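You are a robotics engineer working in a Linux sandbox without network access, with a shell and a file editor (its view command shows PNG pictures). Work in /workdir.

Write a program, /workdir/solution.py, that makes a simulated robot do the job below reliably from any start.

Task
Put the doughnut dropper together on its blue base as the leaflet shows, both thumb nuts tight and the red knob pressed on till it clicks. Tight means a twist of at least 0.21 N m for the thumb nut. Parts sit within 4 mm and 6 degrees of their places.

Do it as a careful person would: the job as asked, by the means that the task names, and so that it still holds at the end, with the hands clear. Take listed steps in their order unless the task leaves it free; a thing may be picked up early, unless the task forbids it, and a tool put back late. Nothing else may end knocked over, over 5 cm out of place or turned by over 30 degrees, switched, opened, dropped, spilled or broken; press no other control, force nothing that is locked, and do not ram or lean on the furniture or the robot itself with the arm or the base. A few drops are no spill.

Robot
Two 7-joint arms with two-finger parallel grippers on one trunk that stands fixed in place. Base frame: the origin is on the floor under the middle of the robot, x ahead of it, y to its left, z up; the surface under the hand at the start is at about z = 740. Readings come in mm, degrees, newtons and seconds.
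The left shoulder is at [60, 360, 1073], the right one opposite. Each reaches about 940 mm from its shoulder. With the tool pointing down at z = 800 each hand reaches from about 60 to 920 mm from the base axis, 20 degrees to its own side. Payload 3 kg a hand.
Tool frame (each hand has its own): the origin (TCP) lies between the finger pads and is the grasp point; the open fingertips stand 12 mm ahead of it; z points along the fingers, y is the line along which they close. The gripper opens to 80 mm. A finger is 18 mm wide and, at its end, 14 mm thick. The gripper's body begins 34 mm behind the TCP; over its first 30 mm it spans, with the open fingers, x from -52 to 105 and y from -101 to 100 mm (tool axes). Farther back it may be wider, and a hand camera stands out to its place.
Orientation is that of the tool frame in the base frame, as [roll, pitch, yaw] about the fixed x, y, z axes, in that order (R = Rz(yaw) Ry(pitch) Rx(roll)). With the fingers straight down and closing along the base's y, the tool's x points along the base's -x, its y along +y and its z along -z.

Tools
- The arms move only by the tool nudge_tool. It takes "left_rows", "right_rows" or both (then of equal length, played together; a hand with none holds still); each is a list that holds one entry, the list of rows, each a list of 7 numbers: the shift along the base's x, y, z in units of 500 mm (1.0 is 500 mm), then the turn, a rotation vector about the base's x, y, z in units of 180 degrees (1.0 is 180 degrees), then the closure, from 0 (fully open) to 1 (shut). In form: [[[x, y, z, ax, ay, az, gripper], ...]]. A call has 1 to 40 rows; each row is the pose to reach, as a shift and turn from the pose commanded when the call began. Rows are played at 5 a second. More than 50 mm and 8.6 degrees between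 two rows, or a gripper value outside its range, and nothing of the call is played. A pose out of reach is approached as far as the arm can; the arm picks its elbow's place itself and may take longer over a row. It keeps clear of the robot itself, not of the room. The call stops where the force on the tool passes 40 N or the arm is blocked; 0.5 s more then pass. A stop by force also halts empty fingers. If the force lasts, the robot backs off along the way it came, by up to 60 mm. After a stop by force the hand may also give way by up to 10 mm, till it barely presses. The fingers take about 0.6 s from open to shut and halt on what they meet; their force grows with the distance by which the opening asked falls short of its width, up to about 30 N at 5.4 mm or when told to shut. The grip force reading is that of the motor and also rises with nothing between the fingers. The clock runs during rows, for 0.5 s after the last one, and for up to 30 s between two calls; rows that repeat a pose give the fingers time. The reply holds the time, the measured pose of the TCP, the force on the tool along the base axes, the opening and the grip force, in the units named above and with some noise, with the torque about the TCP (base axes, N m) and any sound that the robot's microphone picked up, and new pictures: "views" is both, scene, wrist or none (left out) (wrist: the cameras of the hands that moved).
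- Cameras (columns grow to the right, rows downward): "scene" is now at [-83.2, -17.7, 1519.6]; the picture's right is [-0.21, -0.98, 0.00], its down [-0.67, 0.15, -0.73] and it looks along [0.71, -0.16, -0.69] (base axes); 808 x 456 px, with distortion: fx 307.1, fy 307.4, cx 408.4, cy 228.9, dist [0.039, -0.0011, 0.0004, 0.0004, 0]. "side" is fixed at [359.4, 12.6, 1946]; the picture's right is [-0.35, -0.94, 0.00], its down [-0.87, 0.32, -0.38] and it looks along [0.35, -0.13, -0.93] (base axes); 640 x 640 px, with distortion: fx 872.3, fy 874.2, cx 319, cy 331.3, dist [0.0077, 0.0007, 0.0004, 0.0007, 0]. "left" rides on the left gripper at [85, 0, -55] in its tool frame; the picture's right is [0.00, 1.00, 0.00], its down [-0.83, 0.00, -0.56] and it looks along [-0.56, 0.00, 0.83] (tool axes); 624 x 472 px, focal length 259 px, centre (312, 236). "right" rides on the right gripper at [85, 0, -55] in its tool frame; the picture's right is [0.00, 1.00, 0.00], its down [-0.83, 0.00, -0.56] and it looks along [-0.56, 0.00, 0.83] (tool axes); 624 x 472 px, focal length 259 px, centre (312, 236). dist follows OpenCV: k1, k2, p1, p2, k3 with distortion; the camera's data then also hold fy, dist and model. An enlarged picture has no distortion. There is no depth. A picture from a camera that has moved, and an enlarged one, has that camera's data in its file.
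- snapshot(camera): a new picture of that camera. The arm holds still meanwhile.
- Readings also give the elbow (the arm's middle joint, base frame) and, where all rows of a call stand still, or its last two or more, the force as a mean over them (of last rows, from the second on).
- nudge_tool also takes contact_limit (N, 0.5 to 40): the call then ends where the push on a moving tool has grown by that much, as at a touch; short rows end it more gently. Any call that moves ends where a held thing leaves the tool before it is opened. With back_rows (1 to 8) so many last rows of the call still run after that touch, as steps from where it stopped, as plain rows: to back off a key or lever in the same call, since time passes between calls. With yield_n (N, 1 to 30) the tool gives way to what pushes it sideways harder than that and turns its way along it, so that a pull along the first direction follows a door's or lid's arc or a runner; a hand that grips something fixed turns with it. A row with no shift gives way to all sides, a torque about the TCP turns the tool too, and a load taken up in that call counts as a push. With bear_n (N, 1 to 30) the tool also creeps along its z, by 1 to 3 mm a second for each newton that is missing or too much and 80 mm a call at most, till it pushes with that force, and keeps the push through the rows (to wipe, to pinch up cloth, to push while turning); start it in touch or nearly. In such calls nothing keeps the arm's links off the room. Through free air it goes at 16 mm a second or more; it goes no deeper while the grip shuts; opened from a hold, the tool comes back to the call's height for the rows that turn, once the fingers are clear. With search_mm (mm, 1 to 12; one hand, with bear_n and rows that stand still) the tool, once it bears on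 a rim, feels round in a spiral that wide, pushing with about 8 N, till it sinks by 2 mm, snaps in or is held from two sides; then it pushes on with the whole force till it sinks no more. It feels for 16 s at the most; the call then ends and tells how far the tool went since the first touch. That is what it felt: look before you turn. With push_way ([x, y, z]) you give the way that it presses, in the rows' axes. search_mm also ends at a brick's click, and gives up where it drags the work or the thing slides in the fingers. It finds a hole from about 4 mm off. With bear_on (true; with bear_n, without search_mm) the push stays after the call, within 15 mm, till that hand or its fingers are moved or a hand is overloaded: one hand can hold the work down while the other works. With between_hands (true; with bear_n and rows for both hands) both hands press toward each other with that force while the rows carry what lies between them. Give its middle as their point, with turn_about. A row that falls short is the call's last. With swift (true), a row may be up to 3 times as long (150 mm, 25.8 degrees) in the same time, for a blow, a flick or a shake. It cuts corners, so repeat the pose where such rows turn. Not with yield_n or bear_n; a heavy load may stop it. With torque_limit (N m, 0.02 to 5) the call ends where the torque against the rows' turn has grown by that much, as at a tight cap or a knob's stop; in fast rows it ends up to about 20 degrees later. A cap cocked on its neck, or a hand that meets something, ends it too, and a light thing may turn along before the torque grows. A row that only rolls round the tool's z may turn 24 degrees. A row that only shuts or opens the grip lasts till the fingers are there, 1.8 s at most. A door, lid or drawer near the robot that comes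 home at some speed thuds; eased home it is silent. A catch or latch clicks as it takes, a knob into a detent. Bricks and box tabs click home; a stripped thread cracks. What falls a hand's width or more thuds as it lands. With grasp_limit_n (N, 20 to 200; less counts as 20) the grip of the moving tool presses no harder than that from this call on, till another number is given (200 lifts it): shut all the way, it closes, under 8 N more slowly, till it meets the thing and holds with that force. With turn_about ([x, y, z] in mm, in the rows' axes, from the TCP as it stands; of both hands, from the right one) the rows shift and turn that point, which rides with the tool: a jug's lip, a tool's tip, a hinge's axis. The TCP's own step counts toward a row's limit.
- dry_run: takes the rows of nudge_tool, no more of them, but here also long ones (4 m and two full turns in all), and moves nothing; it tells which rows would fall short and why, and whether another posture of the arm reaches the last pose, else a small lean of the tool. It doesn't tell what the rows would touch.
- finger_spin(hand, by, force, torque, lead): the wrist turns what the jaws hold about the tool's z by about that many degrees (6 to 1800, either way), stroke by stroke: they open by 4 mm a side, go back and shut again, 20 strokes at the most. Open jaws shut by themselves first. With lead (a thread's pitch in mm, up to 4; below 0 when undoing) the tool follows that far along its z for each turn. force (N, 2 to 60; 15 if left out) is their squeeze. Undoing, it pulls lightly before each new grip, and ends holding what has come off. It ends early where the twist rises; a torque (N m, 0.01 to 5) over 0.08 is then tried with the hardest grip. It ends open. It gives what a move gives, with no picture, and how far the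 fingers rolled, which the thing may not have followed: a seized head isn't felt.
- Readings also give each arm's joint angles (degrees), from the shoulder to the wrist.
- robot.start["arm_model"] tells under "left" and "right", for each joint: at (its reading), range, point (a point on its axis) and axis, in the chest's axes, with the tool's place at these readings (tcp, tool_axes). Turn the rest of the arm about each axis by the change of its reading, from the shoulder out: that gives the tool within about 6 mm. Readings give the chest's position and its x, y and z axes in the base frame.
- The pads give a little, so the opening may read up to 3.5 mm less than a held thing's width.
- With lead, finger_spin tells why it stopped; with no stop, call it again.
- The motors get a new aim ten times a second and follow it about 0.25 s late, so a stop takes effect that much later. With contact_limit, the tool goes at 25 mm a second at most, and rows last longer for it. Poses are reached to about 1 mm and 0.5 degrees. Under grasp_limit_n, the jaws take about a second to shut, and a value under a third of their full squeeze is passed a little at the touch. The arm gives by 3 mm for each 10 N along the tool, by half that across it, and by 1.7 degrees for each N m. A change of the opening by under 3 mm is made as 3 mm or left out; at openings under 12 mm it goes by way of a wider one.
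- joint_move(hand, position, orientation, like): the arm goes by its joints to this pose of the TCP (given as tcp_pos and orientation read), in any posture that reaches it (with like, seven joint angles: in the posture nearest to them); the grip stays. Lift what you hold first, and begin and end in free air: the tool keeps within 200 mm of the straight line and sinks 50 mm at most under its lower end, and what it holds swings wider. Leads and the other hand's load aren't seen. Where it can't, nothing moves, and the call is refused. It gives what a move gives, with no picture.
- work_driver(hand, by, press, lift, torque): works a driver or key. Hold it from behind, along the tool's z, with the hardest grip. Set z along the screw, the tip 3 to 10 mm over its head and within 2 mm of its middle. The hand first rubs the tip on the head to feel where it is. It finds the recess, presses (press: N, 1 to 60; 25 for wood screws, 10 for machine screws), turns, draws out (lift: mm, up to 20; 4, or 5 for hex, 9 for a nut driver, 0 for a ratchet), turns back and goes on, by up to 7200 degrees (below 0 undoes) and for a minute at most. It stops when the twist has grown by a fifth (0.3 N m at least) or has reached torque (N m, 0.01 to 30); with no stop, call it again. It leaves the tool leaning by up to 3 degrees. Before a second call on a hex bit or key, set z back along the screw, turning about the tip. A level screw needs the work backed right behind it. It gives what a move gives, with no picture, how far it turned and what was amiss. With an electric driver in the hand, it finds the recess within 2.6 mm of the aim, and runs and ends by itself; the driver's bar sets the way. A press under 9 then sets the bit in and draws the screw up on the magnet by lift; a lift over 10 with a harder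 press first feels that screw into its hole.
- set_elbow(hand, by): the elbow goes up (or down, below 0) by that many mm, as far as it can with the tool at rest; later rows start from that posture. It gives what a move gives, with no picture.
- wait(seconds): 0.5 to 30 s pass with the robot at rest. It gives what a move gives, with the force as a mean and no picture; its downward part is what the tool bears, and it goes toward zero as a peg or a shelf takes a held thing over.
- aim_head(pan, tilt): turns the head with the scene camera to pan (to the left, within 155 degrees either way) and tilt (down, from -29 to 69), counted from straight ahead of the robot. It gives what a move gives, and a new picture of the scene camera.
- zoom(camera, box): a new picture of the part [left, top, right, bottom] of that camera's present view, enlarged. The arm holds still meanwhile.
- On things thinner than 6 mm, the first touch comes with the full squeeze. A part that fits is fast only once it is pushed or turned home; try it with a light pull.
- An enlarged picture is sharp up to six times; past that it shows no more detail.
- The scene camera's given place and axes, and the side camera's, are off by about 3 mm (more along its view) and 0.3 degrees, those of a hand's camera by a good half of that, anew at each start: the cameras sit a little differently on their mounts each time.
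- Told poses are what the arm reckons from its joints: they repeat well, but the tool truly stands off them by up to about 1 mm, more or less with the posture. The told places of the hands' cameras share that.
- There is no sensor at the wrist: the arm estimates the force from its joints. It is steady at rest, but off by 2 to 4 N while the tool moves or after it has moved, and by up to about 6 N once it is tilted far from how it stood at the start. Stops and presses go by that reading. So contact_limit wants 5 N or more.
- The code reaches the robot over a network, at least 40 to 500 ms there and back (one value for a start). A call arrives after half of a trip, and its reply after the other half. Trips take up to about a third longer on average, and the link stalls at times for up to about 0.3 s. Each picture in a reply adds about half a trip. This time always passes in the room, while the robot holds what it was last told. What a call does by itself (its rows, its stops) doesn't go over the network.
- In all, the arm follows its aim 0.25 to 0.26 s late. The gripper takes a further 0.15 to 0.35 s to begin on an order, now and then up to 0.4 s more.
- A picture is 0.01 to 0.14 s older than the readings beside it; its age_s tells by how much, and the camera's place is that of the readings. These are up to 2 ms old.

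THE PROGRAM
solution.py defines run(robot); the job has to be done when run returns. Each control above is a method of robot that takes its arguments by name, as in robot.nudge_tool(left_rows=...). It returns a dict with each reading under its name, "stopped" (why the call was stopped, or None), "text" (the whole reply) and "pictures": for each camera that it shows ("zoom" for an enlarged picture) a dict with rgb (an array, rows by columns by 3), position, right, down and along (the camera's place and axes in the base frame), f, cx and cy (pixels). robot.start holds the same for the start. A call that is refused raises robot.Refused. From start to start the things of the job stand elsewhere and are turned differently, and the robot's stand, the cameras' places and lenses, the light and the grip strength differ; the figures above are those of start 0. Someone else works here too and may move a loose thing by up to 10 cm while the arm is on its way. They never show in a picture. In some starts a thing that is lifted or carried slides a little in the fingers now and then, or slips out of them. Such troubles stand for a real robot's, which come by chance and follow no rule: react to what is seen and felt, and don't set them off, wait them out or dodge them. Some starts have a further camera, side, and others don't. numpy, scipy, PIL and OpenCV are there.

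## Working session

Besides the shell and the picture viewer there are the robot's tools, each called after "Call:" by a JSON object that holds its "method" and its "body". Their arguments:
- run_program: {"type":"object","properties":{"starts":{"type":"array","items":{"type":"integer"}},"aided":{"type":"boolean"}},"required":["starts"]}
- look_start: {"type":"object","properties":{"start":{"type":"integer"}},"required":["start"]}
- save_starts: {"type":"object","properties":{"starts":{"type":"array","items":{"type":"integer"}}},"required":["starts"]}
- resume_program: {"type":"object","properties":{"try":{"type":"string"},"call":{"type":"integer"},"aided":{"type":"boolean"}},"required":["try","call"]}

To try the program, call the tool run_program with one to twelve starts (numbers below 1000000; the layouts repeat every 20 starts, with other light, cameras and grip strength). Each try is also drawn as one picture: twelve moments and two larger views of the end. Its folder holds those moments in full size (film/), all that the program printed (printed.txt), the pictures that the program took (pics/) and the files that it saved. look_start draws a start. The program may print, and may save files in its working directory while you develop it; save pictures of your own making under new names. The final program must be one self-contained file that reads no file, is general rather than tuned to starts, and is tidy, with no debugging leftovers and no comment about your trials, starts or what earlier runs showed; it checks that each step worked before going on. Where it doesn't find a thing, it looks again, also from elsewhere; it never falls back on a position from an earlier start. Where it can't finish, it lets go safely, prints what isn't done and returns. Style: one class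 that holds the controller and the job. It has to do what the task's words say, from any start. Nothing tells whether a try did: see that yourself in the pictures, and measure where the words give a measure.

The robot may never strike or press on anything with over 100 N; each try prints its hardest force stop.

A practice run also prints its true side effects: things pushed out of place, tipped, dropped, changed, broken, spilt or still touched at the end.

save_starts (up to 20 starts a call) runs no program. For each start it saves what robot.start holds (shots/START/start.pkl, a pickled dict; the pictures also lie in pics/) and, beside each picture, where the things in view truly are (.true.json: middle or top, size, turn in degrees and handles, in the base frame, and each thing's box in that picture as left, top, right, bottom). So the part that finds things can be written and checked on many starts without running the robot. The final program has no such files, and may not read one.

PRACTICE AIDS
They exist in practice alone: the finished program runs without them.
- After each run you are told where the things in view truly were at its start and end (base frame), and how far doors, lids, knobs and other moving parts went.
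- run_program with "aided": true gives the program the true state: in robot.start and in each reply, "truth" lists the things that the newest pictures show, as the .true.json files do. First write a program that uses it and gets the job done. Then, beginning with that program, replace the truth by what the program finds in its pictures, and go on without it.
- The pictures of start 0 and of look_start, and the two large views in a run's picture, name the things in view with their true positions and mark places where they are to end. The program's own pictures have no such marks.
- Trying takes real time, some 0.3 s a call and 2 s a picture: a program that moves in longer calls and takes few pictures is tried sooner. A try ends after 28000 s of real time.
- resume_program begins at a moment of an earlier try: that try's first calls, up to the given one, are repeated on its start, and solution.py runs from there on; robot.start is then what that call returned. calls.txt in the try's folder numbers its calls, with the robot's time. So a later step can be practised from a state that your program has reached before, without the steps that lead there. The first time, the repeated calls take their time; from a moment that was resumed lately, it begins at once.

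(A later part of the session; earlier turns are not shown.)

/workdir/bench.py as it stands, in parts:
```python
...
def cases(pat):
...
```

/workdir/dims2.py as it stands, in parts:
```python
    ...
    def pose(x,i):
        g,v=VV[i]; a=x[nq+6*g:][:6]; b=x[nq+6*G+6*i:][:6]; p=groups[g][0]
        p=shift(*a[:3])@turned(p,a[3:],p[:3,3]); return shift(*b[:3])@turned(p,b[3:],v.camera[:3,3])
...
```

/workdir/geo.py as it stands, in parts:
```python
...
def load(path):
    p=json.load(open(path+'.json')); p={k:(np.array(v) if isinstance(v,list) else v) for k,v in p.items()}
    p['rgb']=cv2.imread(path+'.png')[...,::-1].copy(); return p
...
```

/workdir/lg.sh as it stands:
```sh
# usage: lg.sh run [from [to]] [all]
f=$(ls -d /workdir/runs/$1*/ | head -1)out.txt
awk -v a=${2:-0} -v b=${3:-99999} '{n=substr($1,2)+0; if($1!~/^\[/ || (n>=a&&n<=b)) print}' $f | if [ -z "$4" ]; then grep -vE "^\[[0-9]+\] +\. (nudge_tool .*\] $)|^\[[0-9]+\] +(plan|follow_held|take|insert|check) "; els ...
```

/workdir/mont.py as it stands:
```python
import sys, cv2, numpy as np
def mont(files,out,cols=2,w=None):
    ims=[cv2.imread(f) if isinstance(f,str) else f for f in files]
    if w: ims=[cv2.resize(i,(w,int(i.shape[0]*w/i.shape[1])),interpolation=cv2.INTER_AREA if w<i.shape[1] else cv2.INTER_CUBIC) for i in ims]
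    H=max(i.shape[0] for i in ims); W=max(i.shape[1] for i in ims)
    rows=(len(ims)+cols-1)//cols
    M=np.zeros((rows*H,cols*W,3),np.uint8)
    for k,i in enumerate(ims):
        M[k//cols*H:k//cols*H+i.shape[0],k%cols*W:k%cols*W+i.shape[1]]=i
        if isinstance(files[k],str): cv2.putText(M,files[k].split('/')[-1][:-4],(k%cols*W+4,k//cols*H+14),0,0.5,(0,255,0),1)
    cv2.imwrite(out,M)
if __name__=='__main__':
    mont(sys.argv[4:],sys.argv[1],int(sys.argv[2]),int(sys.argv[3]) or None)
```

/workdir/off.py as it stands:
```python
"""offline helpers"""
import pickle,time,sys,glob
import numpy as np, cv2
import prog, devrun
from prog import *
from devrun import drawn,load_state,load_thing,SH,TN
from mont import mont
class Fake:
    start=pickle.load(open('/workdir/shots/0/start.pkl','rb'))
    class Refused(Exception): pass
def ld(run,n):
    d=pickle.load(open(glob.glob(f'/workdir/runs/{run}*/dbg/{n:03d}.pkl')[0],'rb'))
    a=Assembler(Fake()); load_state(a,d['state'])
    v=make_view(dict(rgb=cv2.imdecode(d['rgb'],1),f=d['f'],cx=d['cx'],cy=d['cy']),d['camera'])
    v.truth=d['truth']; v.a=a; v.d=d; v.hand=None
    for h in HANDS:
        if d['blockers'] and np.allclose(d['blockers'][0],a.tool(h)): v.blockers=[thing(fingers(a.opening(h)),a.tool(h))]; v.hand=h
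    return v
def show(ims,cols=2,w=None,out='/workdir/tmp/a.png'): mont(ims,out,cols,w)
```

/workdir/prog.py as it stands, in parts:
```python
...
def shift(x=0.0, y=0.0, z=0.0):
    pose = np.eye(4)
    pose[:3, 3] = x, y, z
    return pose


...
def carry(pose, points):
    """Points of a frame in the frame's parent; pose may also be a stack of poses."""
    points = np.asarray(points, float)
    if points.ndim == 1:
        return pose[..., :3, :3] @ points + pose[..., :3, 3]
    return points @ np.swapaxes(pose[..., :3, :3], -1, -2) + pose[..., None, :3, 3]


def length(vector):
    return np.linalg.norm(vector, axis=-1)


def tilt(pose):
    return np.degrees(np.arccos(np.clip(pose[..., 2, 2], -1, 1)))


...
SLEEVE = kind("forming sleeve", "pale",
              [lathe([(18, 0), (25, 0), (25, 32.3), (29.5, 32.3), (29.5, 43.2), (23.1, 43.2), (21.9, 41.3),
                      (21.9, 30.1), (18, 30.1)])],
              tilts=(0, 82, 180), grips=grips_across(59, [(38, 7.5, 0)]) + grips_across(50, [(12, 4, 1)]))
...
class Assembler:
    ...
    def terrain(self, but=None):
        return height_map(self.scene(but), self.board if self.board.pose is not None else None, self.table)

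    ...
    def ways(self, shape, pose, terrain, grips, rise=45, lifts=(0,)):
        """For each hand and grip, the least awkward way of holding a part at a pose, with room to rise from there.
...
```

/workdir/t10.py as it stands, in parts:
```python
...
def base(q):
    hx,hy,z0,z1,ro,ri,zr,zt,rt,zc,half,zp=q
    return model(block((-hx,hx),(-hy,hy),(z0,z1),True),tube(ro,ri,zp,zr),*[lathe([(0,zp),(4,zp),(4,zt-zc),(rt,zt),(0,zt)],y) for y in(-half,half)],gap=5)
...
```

View /workdir/tmp/a.png

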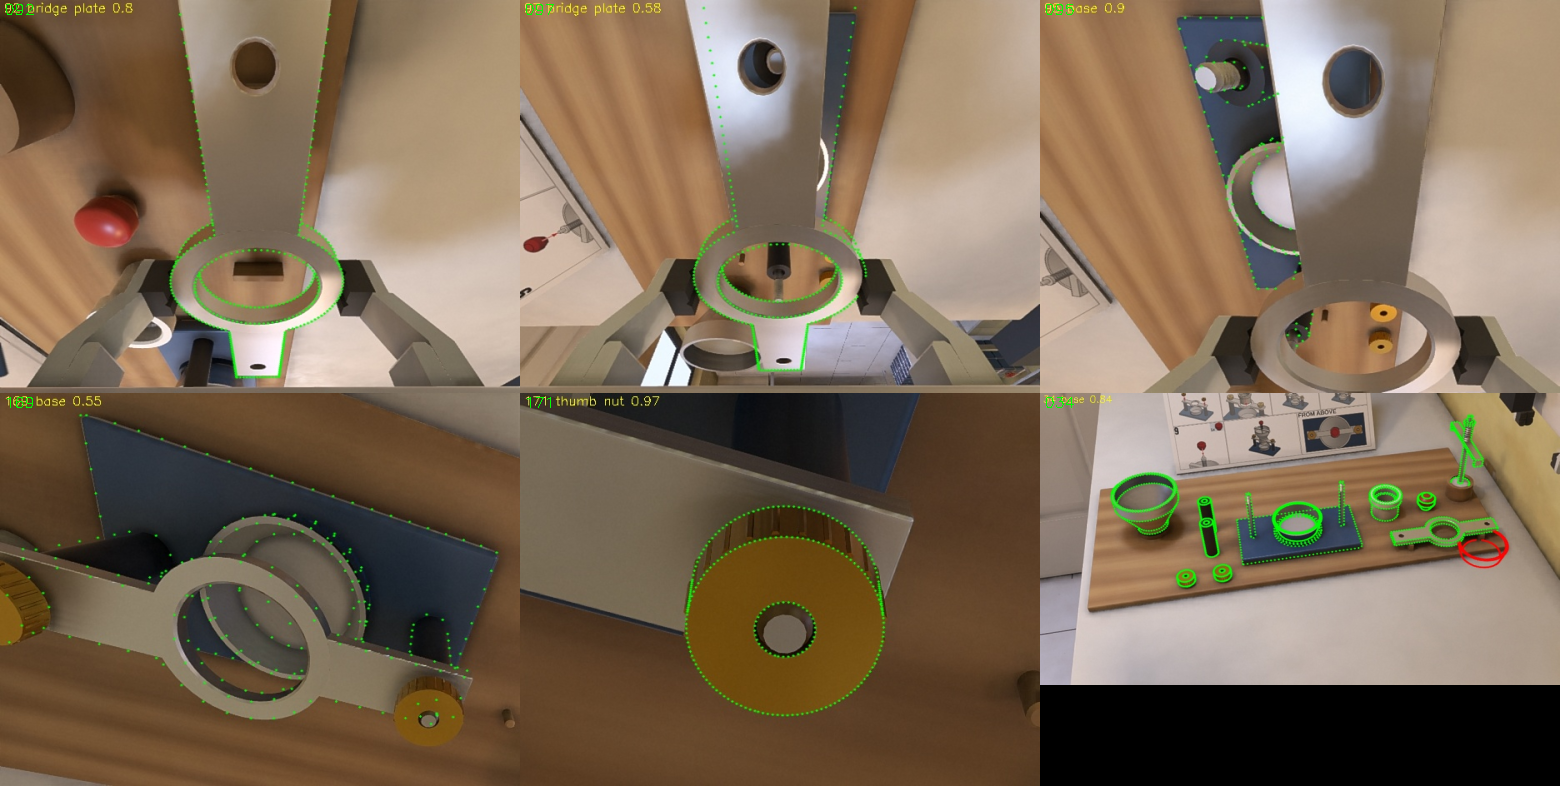

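```bash
cd /workdir && bash lg.sh 019_start13 219 237 | cut -c1-200; python - <<'E'
from off import *
for n in (221,227,229,230,237):
    try: v=ld('019_start13',n); print(n,[(t['yaw'],t['tilt']) for t in v.truth.get('dropper plunger',[])])
    except Exception as e: print(n,'-')
v=ld('019_start10',171); a=v.a
print(a.base.pose[:3,3],a.board.pose[:3,3],a.table)
for r in a.base.riders: print(r.shape.name,r.pose[:3,3],tilt(r.pose))
p=[p for p in a.loose if p.shape is SLEEVE][0]; print(p.pose[:3,3])
T=a.terrain(p); print(a.ways(SLEEVE,p.pose,T,SLEEVE.grips)[0].min(1))
E
python mont.py tmp/a.png 3 520 runs/019_start13/dbg/{227,230,237}.jpg
```

```text
[219] . joint_move r {'position': [650.0, -269.8, 1139.8185609784462], 'orientation': [180.0, 1.2722218725854067e-14, 180.0], 'like': [22.864133362995887, 6.632659027988478, -15.0, 100.2365316345774, 
[222] fit plunger [222] sup 0.87 [829.7 -447.3 838.9] tilt 0.0 d [0.2 0.4 0.3] err [-0.3 -0.3 -0.1] ttilt 0
[222] -> right final cost 0.43 yaw/lean (-90, 0) (-1, 0) [829.7 -447.3 912.9] [769.7 -121.9 973.6]
[228] fit plunger [228] sup 0.86 [829.7 -447.4 885.1] tilt 0.1 d [-0.1 0.1 0.3] err [-0.3 -0.4 0.1] ttilt 0
[228] -> held change [0.2 -0.2 -1.3] [0. 0.1 -0. ]
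[228] -> right final cost 0.12 yaw/lean (-90, 0) (0, 0) [829.7 -447.8 956. ] [770.1 -121.8 971.8]
[230] fit base [230] sup 0.88 [770.1 -122.4 809.3] tilt 0.0 d [0.4 0.1 -0.7] err [-0.9 -0.4 2.3] ttilt 0
[231] fit plunger [231] sup 0.59 [768.7 -121. 985.5] tilt 0.5 d [0.7 0.2 -0.3] err [0.7 0. 0.5] ttilt 1
[231] -> held change [1.5 0.4 0.3] [-0.1 0.1 -0.7]
[237] fit plunger [237] sup 0.48 [769.2 -121.9 897.9] tilt 0.2 d [0.1 -0.2 0.1] err [0.2 0.1 -0.1] ttilt 0
[237] mount knob (real 987s)
[237] -> right final cost 0.08 yaw/lean (-15, 0) (29, 0) [807. -373.3 770.1] [769.5 -121.9 993.9]
221 -
227 -
229 -
230 [(74.0, 1)]
237 [(74.0, 0)]
[ 758.3 -127.2  751.2] [ 822.9 -121.5  752. ] 739.9797015950169
drip pan [ 0.   0.  14.6] 0.14903002956525752
spacer tube [ -0.3 -80.6  15.5] 0.15776204997125104
spacer tube [-0.5 80.9 14.4] 0.16193414280893575
bridge plate [ 0.5 -0.3 85. ] 0.043497844070485216
thumb nut [  0. -80.  93.] 0.0
[895.9 174.9 752.1]
[inf inf][ WARN:0@0.006] global loadsave.cpp:275 findDecoder imread_('runs/019_start13/dbg/227.jpg'): can't open/read file: check file path/integrity
Traceback (most recent call last):
  File "/workdir/mont.py", line 13, in <module>
    mont(sys.argv[4:],sys.argv[1],int(sys.argv[2]),int(sys.argv[3]) or None)
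    ~~~~^^^^^^^^^^^^^^^^^^^^^^^^^^^^^^^^^^^^^^^^^^^^^^^^^^^^^^^^^^^^^^^^^^^^
  File "/workdir/mont.py", line 4, in mont
    if w: ims=[cv2.resize(i,(w,int(i.shape[0]*w/i.shape[1])),interpolation=cv2.INTER_AREA if w<i.shape[1] else cv2.INTER_CUBIC) for i in ims]
                                   ^^^^^^^
AttributeError: 'NoneType' object has no attribute 'shape'
```

View /workdir/tmp/a.png

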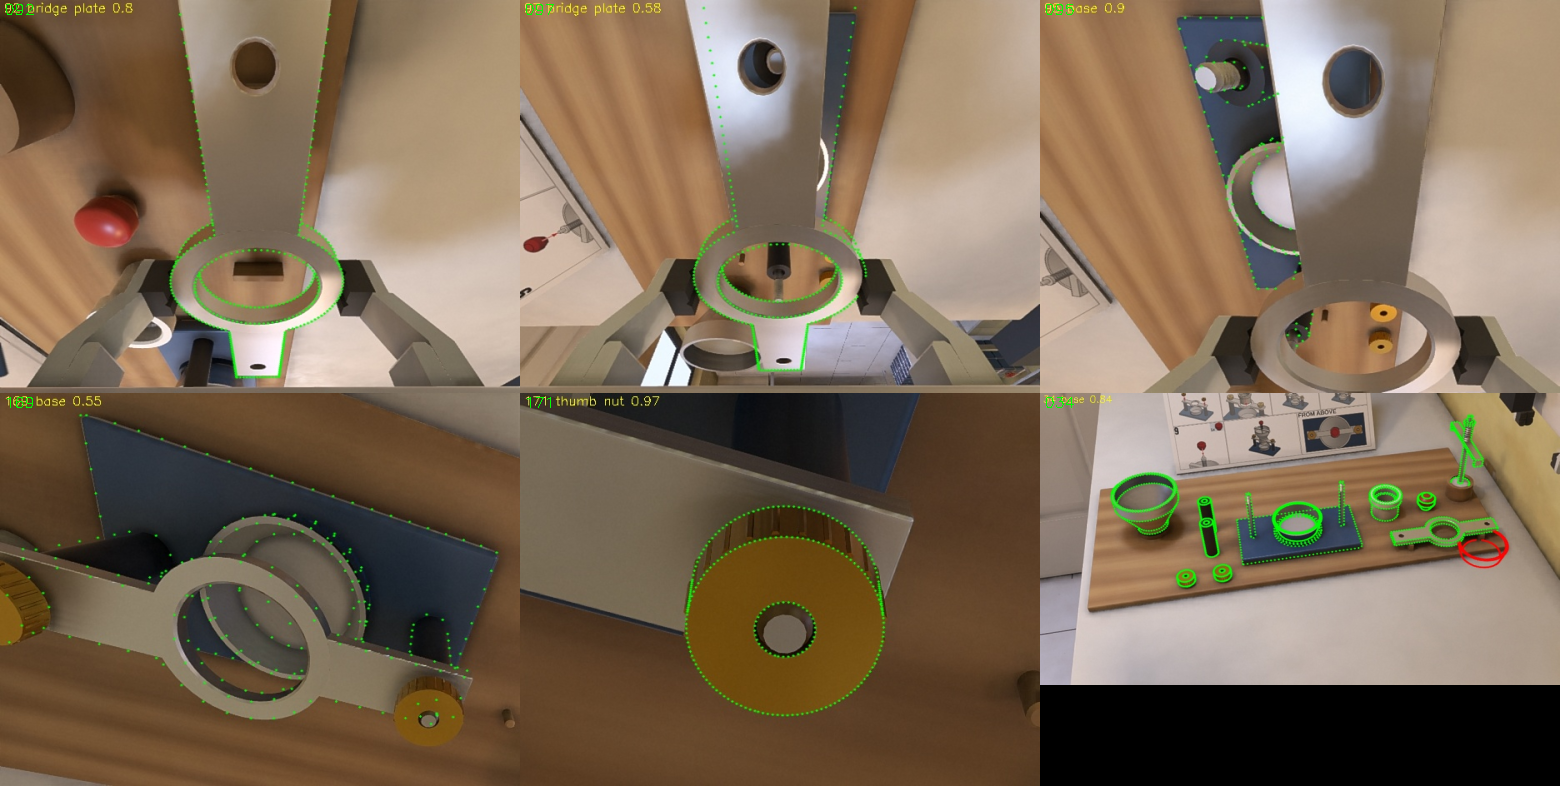

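```bash
cd /workdir && cat > slides.py <<'E'
"""how held parts truly moved in the fingers"""
from bench import *
for pat in sys.argv[1:]:
  prev=None
  for run,n,k,name,pos in cases(pat):
    if k!='held': 
        if k in('take','check'): prev=None
        continue
    d=pickle.load(open(f'runs/{run}/dbg/{n:03d}.pkl','rb'))
    if not d['held']: continue
    h=d['held'][0]; R=d['state']['readings']; T=shift(*R[h+'_tcp_pos']); T[:3,:3]=Rotation.from_euler('xyz',R[h+'_orientation'],degrees=True).as_matrix()
    ts=d['truth'].get(TN[name])
    if not ts: continue
    t=min(ts,key=lambda t:length(pos-t['centre']))
    cur=(carry(np.linalg.inv(T),t['centre']),t['yaw']-np.degrees(np.arctan2(T[1,0],T[0,0])),t['tilt'])
    if prev is not None:
        dy=(cur[1]-prev[1]+180)%360-180
        if length(cur[0]-prev[0])>2.3 or abs(dy)>2 or abs(cur[2]-prev[2])>2: print(run,n,name,'shift',cur[0]-prev[0],'yaw',round(dy),'tilt',prev[2],cur[2])
    prev=cur
E
python slides.py 019 018; python mont.py tmp/a.png 3 520 runs/019_start13/dbg/{228,231,237}.jpg; grep -h "TROUBLE\|heard" runs/019_start{12,16}/out.txt | sed -E 's/ +/ /g; s/ q \[[^]]*\] elb \[[^]]*\]//' | cut -c1-200; grep -h "TRUTH moved" runs/019_start12/out.txt | grep -E "nut|knob" | cut -c1-100
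```

```text
019_start11 213 batter hopper shift [ 0.4 -0.1  2.3] yaw 5 tilt 1 2
019_start12 130 thumb nut shift [-0.7 -0.6  2.8] yaw 0 tilt 1 0
019_start12 241 plunger shift [-0.4 -0.7  1.1] yaw 4 tilt 0 1
019_start13 231 plunger shift [ 1.7 -0.1  0.7] yaw -16 tilt 0 1
019_start17 97 bridge plate shift [-0.2 -0.6  2.5] yaw 3 tilt 0 0
019_start17 123 bridge plate shift [ 0.1  0.3 -0.5] yaw 0 tilt 0 3
019_start18 196 forming sleeve shift [-0.1  0.6  0.2] yaw 7 tilt 0 1
019_start18 259 knob shift [-0.2 -0.1  0.8] yaw 19 tilt 0 1
018_start0 213 knob shift [0.2 0.3 4.5] yaw -2 tilt 1 0
018_start3 142 forming sleeve shift [ 0.5  0.1 -0.2] yaw 5 tilt 0 0
[114] TROUBLE it slipped out of the fingers
[257] . nudge_tool r 20 t 874.9 [ 793.1 -340.2 917.7] o 0.0 F [-0.5, -1.6, 0.2] heard: thud | stopped in row 5 (right hand): the held thing left the tool; the commanded pose is now the measured one
[257] TROUBLE it slipped out of the fingers
[285] . nudge_tool r 18 {'contact_limit': 16} t 931.4 [ 770.3 -123.6 1015. ] o 0.0 F [0.2, -1.0, -0.8] heard: snap | stopped in row 9 (right hand): TOUCH
[254] TROUBLE it doesn't sit right
[282] . nudge_tool r 18 {'contact_limit': 16} t 950.1 [ 750. -120.3 1015. ] o 0.0 F [0.6, -1.6, -0.1] heard: snap | stopped in row 10 (right hand): TOUCH
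```

View /workdir/tmp/a.png

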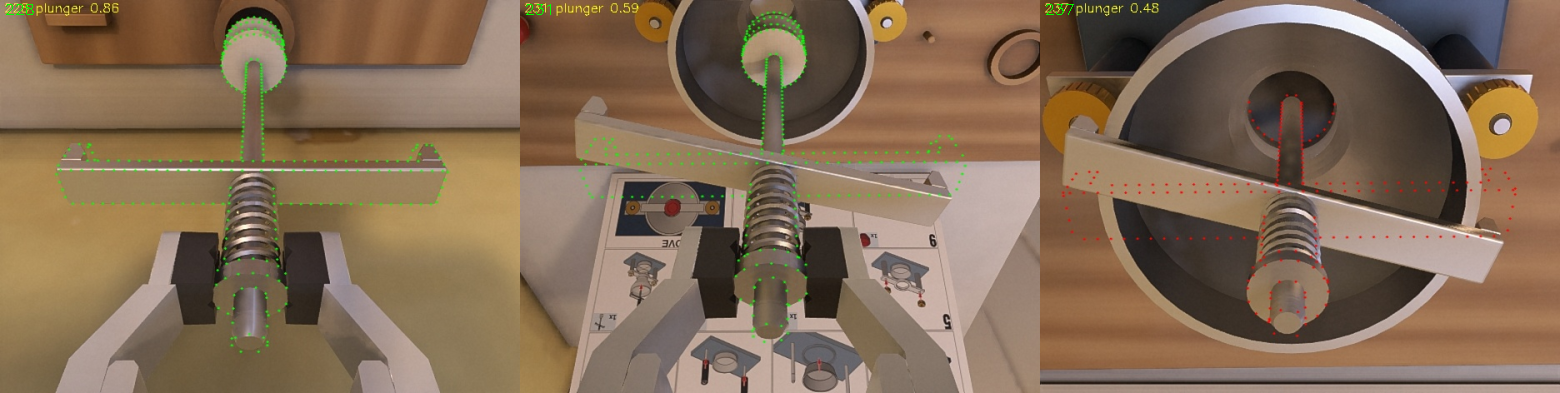

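```bash
cd /workdir
bash lg.sh 019_start16 244 256 | cut -c1-170 | grep -v "\-> "; grep -h "TRUTH moved" runs/019*/out.txt runs/018*/out.txt | awk '{z=$(NF-4); gsub(/\]/,"",z); n=$4" "$5; gsub(/\[.*/,"",n); k[n" "int(z)]++} END{for(x in k) print x,k[x]}' | sort | tr '\n' ';'; grep -h "TRUTH" runs/019_start12/out.txt | head -20 | cut -c1-100 | tail -12
```

```text
[244] fit base [244] sup 0.82 [748. -120.9 808.5] tilt 0.0 d [0.1 0.1 -0.1] err [1. 0.1 1.5] ttilt 0
[245] fit base [245] sup 0.9 [748. -120.8 808.5] tilt 0.0 d [0. 0.1 -0. ] err [1. 0.2 1.5] ttilt 0
[246] fit knob [246] sup 0.74 [749.9 -121.7 1034.8] tilt 0.2 d [-0.1 -0.1 0.1] err [-1.1 -0.7 0.8] ttilt 0
[250] . nudge_tool r 4 {'contact_limit': 7} t 889.0 [750.3 -120.4 994.3] o 30.8 F [0.2, -0.6, 1.3] q [22 38 -4 75 3 68 -14] stopped in row 4 (right hand): TOUCH
[254] fit knob [254] sup 0.71 [749.9 -121. 991.1] tilt 0.5 d [0.5 0.3 -1. ] err [-0.1 -1. 1.1] ttilt 0
[254] TROUBLE it doesn't sit right
[254] recover (real 1077s)
[254] survey (real 1077s)
[256] . joint_move r {'position': [440.144, -359.976, 1140.045272430753], 'orientation': [179.99999999999997, 0.0, -90.00000000000003], 'like': [-0.012490351961552161, -3
spacer tube 802 13;thumb nut 853 6;thumb nut 854 1;thumb nut 857 4;
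```

```bash
cd /workdir && ls && wc -l src/*.py
```

```text
__pycache__
bench.py
build.sh
dev_solution.py
devlib.py
devrun.py
dims.py
dims2.py
ed.py
elb.py
fitlib.py
geo.py
inspect0.py
lg.sh
m1.py
m2.py
m3.py
m4.py
m5.py
mont.py
off.py
out.sh
pics
prog.py
runs
shots
showlog.py
slides.py
solution.py
src
start0
t1.py
t10.py
t11.py
t12.py
t13.py
t2.py
t3.py
t4.py
t5.py
t6.py
t7.py
t8.py
t9.py
tmp
vt.py
  193 src/a_geometry.py
  114 src/b_kit.py
  248 src/c_vision.py
  105 src/d_arm.py
  712 src/e_job.py
 1372 total
```

```bash
cd /workdir && cat src/a_geometry.py src/b_kit.py
```

```text
"""Puts the doughnut dropper together on its blue base, as the leaflet shows.

Every part has a small solid model. Its outline is matched against the pictures, first by a search
and then by a fit, on the board as well as between the fingers. Grips and paths are chosen against
a height map of what has been seen. Lengths are in mm, angles in degrees, poses are 4 x 4 matrices.
"""
from functools import cache
from types import SimpleNamespace as Record

import cv2
import numpy as np
from scipy.spatial.transform import Rotation


# ---------------------------------------------------------------------------------------- poses

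def shift(x=0.0, y=0.0, z=0.0):
    pose = np.eye(4)
    pose[:3, 3] = x, y, z
    return pose


def turn(x=0.0, y=0.0, z=0.0):
    """The turn by a rotation vector."""
    pose = np.eye(4)
    pose[:3, :3] = Rotation.from_rotvec([x, y, z], degrees=True).as_matrix()
    return pose


def turned(pose, vector, pivot):
    """The pose after a turn by a rotation vector about a point."""
    return shift(*pivot) @ turn(*vector) @ shift(*-np.asarray(pivot)) @ pose


def turn_between(start, end):
    return Rotation.from_matrix(end[:3, :3] @ start[:3, :3].T).as_rotvec(degrees=True)


def carry(pose, points):
    """Points of a frame in the frame's parent; pose may also be a stack of poses."""
    points = np.asarray(points, float)
    if points.ndim == 1:
        return pose[..., :3, :3] @ points + pose[..., :3, 3]
    return points @ np.swapaxes(pose[..., :3, :3], -1, -2) + pose[..., None, :3, 3]


def length(vector):
    return np.linalg.norm(vector, axis=-1)


def tilt(pose):
    return np.degrees(np.arccos(np.clip(pose[..., 2, 2], -1, 1)))


def spaced(start, end, gap):
    """Evenly spread points between two ends."""
    start, end = np.asarray(start, float), np.asarray(end, float)
    count = max(1, int(round(length(end - start) / gap)))
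    return start + (end - start) * (np.arange(count)[:, None] + 0.5) / count


def lattice(*axes):
    return np.stack(np.meshgrid(*axes, indexing="ij"), -1).reshape(-1, len(axes))


def spread(span, step):
    """Steps from -span to span that include zero."""
    count = int(span / step + 1e-6)
    return np.arange(-count, count + 1) * float(step)


def some(points, count):
    return points[np.random.default_rng(0).permutation(len(points))[:count]]


# --------------------------------------------------------------------------------------- solids
# A solid has depth(points), positive inside it; edges(eye, gap), the points and directions of the
# lines that it may show to an eye; and skin(gap), points all over its surface.

def lathe(profile, y=0.0):
    """A turned solid. The profile lists its (radius, height) corners anticlockwise."""
    corners = np.array(profile, float)
    sides = np.roll(corners, -1, 0) - corners
    normals = sides[:, ::-1] * [1, -1] / length(sides)[:, None]
    axis = np.array([0, y, 0.0])
    cell, low = 0.2, np.array([0, corners[:, 1].min() - 3])
    columns, rows = ((corners.max(0) + 3 - low) / cell).astype(int)
    mask = np.zeros((rows, columns), np.uint8)
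    cv2.fillPoly(mask, [np.round((corners - low) / cell).astype(np.int32)], 1)
    table = cell * (cv2.distanceTransform(mask, cv2.DIST_L2, 3) - cv2.distanceTransform(1 - mask, cv2.DIST_L2, 3))

    def ring(radius, height, angles):
        return axis + np.stack(np.broadcast_arrays(radius * np.cos(angles), radius * np.sin(angles), height), -1)

    def around(radius, gap):
        return np.linspace(0, 2 * np.pi, max(12, int(2 * np.pi * radius / gap)), endpoint=False)

    def depth(points):
        column = np.hypot(points[..., 0], points[..., 1] - y) / cell + 0.5
        row = (points[..., 2] - low[1]) / cell + 0.5
        return table[np.clip(row, 0, rows - 1).astype(int), np.minimum(column, columns - 1).astype(int)]

    def edges(eye, gap):
        eye = eye - axis
        distance, bearing = np.hypot(*eye[:2]) + 1e-6, np.arctan2(eye[1], eye[0])
        lines = []
        for corner, side, normal, before in zip(corners, sides, normals, np.roll(normals, 1, 0)):
            if corner[0] > 0:
                angles = around(corner[0], gap)
                sight = np.c_[distance * np.cos(angles - bearing), np.full(len(angles), eye[2])] - corner
                facing = (sight @ normal > 0).astype(int) + (sight @ before > 0)
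                angles = angles[(facing == 1) | ((facing == 2) & (normal @ before < 0.87))]
                lines.append((ring(*corner, angles), ring(1, 0, angles + np.pi / 2) - axis))
            if normal[0] > 0.1:
                cosine = (normal @ corner - normal[1] * eye[2]) / (normal[0] * distance)
                if abs(cosine) < 1:
                    along = spaced(corner, corner + side, gap)
                    for angle in bearing + np.arccos(cosine) * np.array([-1, 1]):
                        way = (ring(*side, angle) - axis) / length(side)
                        lines.append((ring(*along.T, angle), np.tile(way, (len(along), 1))))
        return lines

    def skin(gap):
        places = np.vstack([corners] + [spaced(c, c + s, gap) for c, s in zip(corners, sides)])
        return np.vstack([ring(r, z, around(r, gap)) for r, z in places if r > 0])

    return Record(depth=depth, edges=edges, skin=skin)


def block(xs, ys, zs, rounded=False):
    """A box between these limits. Rounded edges show only against the background."""
    low, high = np.sort(np.array([xs, ys, zs], float)).T
    middle, half = (low + high) / 2, (high - low) / 2

    def depth(points):
        return (half - abs(points - middle)).min(-1)

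    def edges(eye, gap):
        lines = []
        for way in np.eye(3):
            for signs in lattice([-1, 1], [-1, 1]):
                signs = np.insert(signs, way.argmax(), 0)
                if 0 < (signs * (eye - middle) > half).sum() < 3 - rounded:
                    points = spaced(middle + half * (signs - way), middle + half * (signs + way), gap)
                    lines.append((points, np.tile(way, (len(points), 1))))
        return lines

    def skin(gap):
        points = lattice(*[np.linspace(a, b, int(np.ceil((b - a) / gap)) + 1) for a, b in zip(low, high)])
        return points[depth(points) < 1e-6]

    return Record(depth=depth, edges=edges, skin=skin)


def tube(outer, inner, low, high):
    return lathe([(inner, low), (outer, low), (outer, high), (inner, high)])


def wires(ends):
    """Bare straight edges, each given by its two ends."""
    def edges(_eye, gap):
        lines = [(spaced(a, b, gap), np.subtract(b, a) / length(np.subtract(b, a))) for a, b in ends]
        return [(points, np.tile(way, (len(points), 1))) for points, way in lines]

    return Record(depth=lambda points: np.full(points.shape[:-1], -9.0), edges=edges,
                  skin=lambda gap: np.vstack([spaced(a, b, gap) for a, b in ends]))


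def model(*solids, gap=1.5, **traits):
    """Solids joined into one shape, with its middle and the radius of the ball that holds it."""
    skin = np.vstack([solid.skin(gap) for solid in solids])
    middle = (skin.min(0) + skin.max(0)) / 2
    return Record(solids=solids, skin=skin, dots=some(skin, 600), middle=middle, radius=length(skin - middle).max(),
                  **traits)


def thing(shape, pose, riders=()):
    """A shape at a pose. Its riders are things whose poses count from its own."""
    return Record(shape=shape, pose=pose, riders=list(riders))


def moved(item, pose):
    return thing(item.shape, pose, item.riders)


def pieces(items):
    """The things and their riders, each at its pose in the room."""
    return [piece for item in items
            for piece in [item] + [thing(rider.shape, item.pose @ rider.pose) for rider in item.riders]]


def middle_of(item):
    return carry(item.pose, item.shape.middle)


# ----------------------------------------------------------------------------------------- hand

DOWN = turn(y=180)
UP = np.array([0, 0, 1.0])
HANDS = ("right", "left")
CAMERA_MOUNT = shift(85, 0, -55) @ turn(y=-34.2) @ turn(z=90)
BODY = model(block((-52, 35), (-101, 101), (-110, -34)), block((35, 105), (-32, 32), (-100, -34)), gap=10)


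@cache
def fingers(opening):
    """The two fingers in the tool's frame."""
    solids = []
    for side in (-1, 1):
        solids.append(block((-9, 9), side * (opening / 2 + np.array([0, 14.5])), (-7, 12)))
        solids.append(block((-10.5, 10.5), side * (opening / 2 + np.array([6, 26])), (-36, -7)))
    return model(*solids, gap=5)


def pad_edges(opening):
    """The edges of the dark finger pads that a hand's own camera sees sharply."""
    corners = [((8.6, 1, 9.25), (8.6, 8, 9.25)), ((8.6, 9.63, 7.9), (8.6, 9.63, -4.1)),
               ((6, 8.6, -5.6), (-8, 8.4, -5.6)), ((-9.4, 1, -5.33), (-9.4, 7.5, -5.33))]
    return model(wires([(np.array(ends) + [0, opening / 2, 0]) * [1, side, 1] for ends in corners for side in (-1, 1)]))


def grips_across(width, spots, bearings=(0,)):
    """Grips across a part's axis. A spot tells how high the pads pinch it, how far ahead of the TCP, and the cost."""
    return [Record(pose=shift(z=height) @ turn(z=bearing) @ DOWN @ turn(y=pitch) @ shift(z=-ahead),
                   width=width, opening=min(width + 18, 80), cost=cost + abs(pitch) / 100)
            for height, ahead, cost in spots for bearing in bearings for pitch in spread(130, 10)]


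def grips_on_wall(radius, height, slope, width):
    """Grips with one finger inside a vessel's wall and one outside."""
    return [Record(pose=shift(0, radius, height) @ turn(x=-slope) @ turn(z=bearing) @ DOWN @ turn(y=pitch) @ shift(z=-4),
                   width=width, opening=width + 20, cost=abs(pitch) / 60)
            for bearing in (0, 180) for pitch in spread(60, 10)]


# ------------------------------------------------------------------------------------------ kit
# A part's frame has its origin in the middle of the foot and z up; long parts lie along y.

def kind(name, colour, solids, tilts=(0,), grips=(), is_round=True, reversible=False, holder=()):
    """A kind of part. It can rest at each of the tilts; a reversible one works either way up."""
    shape = model(*solids, name=name, colour=colour, tilts=tilts, grips=grips, is_round=is_round,
                  holder=holder and model(*holder))
    spins = [turn(z=angle) for angle in range(0, 360, 15 if is_round else 180)]
    flips = [np.eye(4)] + [turned(np.eye(4), (0, 180, 0), shape.middle)] * reversible
    shape.symmetries = np.array([flip @ spin for flip in flips for spin in spins])
    return shape


def peg(height):
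    return [lathe([(0, 0), (3.5, 0), (3.5, height), (0, height)])]


TABLE_HEIGHT = 740
BOARD_THICKNESS = 12
PLATE_TOP = 15.4
POST_TOP = 111
POSTS = (-80, 80)

BOARD = kind("board", "wood", [block((-160, 160), (-360, 360), (-BOARD_THICKNESS, 0), rounded=True)], is_round=False)
BASE = kind("base", "blue",
            [block((-54.4, 54.4), (-104.6, 104.6), (3, 13.3), rounded=True), tube(42, 38.9, PLATE_TOP, 19.9)]
            + [lathe([(0, PLATE_TOP), (4, PLATE_TOP), (4, POST_TOP - 2.5), (3, POST_TOP), (0, POST_TOP)], y) for y in POSTS],
            is_round=False)
PAN = kind("drip pan", "pale", [lathe([(0, 0), (35.8, 0), (43.1, 23.8), (40, 23.8), (33, 2.6), (0, 2.6)])],
           tilts=(0, 180), grips=grips_on_wall(39.5, 17.5, 17, 3))
SPACER = kind("spacer tube", "black", [tube(11, 4.5, 0, 70)], tilts=(0, 90),
              grips=grips_across(22, [(61, 5, 0), (52, 5, 0.3), (35, 5, 0.6)]), reversible=True, holder=peg(20))
BRIDGE = kind("bridge plate", "pale",
              [tube(35, 25.5, 0, 8)] + [block((-14, 14), (side * 28, side * 95), (0, 8)) for side in (-1, 1)],
              grips=grips_across(70, [(4, 3, 0), (6, 7.5, 0.5)], bearings=(90,)), is_round=False, reversible=True,
              holder=[block((-22, 22), (y - 4, y + 4), (-14, 0)) for y in (-60, 60)])
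NUT = kind("thumb nut", "gold", [lathe([(4.3, 0), (9.2, 0), (9.2, 4.8), (14, 4.8), (14, 16), (4.3, 16)])],
           tilts=(0, 46, 90, 180), grips=grips_across(28, [(10, 5, 0), (10, 7.5, 0.4)]), holder=peg(10))
SLEEVE = kind("forming sleeve", "pale",
              [lathe([(18, 0), (25, 0), (25, 32.3), (29.5, 32.3), (29.5, 43.2), (23.1, 43.2), (21.9, 41.3),
                      (21.9, 30.1), (18, 30.1)])],
              tilts=(0, 82, 180), grips=grips_across(59, [(38, 7.5, 0)]) + grips_across(50, [(12, 4, 1)]))
HOPPER = kind("batter hopper", "pale",
              [lathe([(18, 0), (21, 0), (21, 12), (27, 12), (27, 20), (55, 66), (55, 87), (51, 87), (51, 67), (18, 13)])],
              tilts=(0, 63, 180), grips=grips_on_wall(53, 77, 0, 4), holder=[tube(29, 22, 0, 8)])
PLUNGER = kind("plunger", "pale",
               [lathe([(0, 0), (17.5, 0), (17.5, 8), (4, 8), (4, 20), (17.5, 20), (17.5, 28), (4, 28), (4, 124), (0, 124)]),
                lathe([(0, 124), (7.1, 124), (7.1, 159.3), (9.5, 159.3), (9.5, 163.3), (4, 163.3), (4, 174.6), (0, 174.6)]),
                block((-7.4, 7.4), (-63, 63), (119.2, 124.2))]
               + [block((-7.4, 7.4), (side * 57, side * 63), (110, 119.2)) for side in (-1, 1)],
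               tilts=(0, 93), grips=grips_across(19, [(161.3, 0, 0), (161.3, 5, 0.5)], bearings=range(0, 180, 30)),
               is_round=False, holder=[tube(25, 18.5, 0, 30)])
KNOB = kind("knob", "red", [lathe([(0, 12), (4, 12), (4, 0), (9, 0), (16, 12), (16, 22), (9, 28), (0, 28)])],
            tilts=(0, 60, 90, 140, 180), grips=grips_across(32, [(17, 2, 0), (19, 6, 0.4)]), holder=peg(10))


def seat(shape, height, entry, slack, y=0, host=None):
    """A part's place on the base. Its foot comes to the height, and begins to engage at the entry. It may
    be let go up to slack above its place. It sits in the host, or else on the base itself."""
    return Record(shape=shape, height=height, entry=entry, slack=slack, y=y, host=host)


NUT_SEATED = 93
THREAD_PITCH = 1.25
LEAFLET = [seat(PAN, PLATE_TOP, 20, 2),
           *[seat(SPACER, PLATE_TOP, POST_TOP, 50, y) for y in POSTS],
           seat(BRIDGE, 85, POST_TOP, 12),
           *[seat(NUT, 100, POST_TOP, 4, y) for y in POSTS],
           seat(SLEEVE, 60.6, 93, 22, host=BRIDGE),
           seat(HOPPER, 91.7, 104, 5, host=SLEEVE),
           seat(PLUNGER, 59.3, 110, 4, host=HOPPER),
           seat(KNOB, 222.6, 234, 3, host=PLUNGER)]
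```

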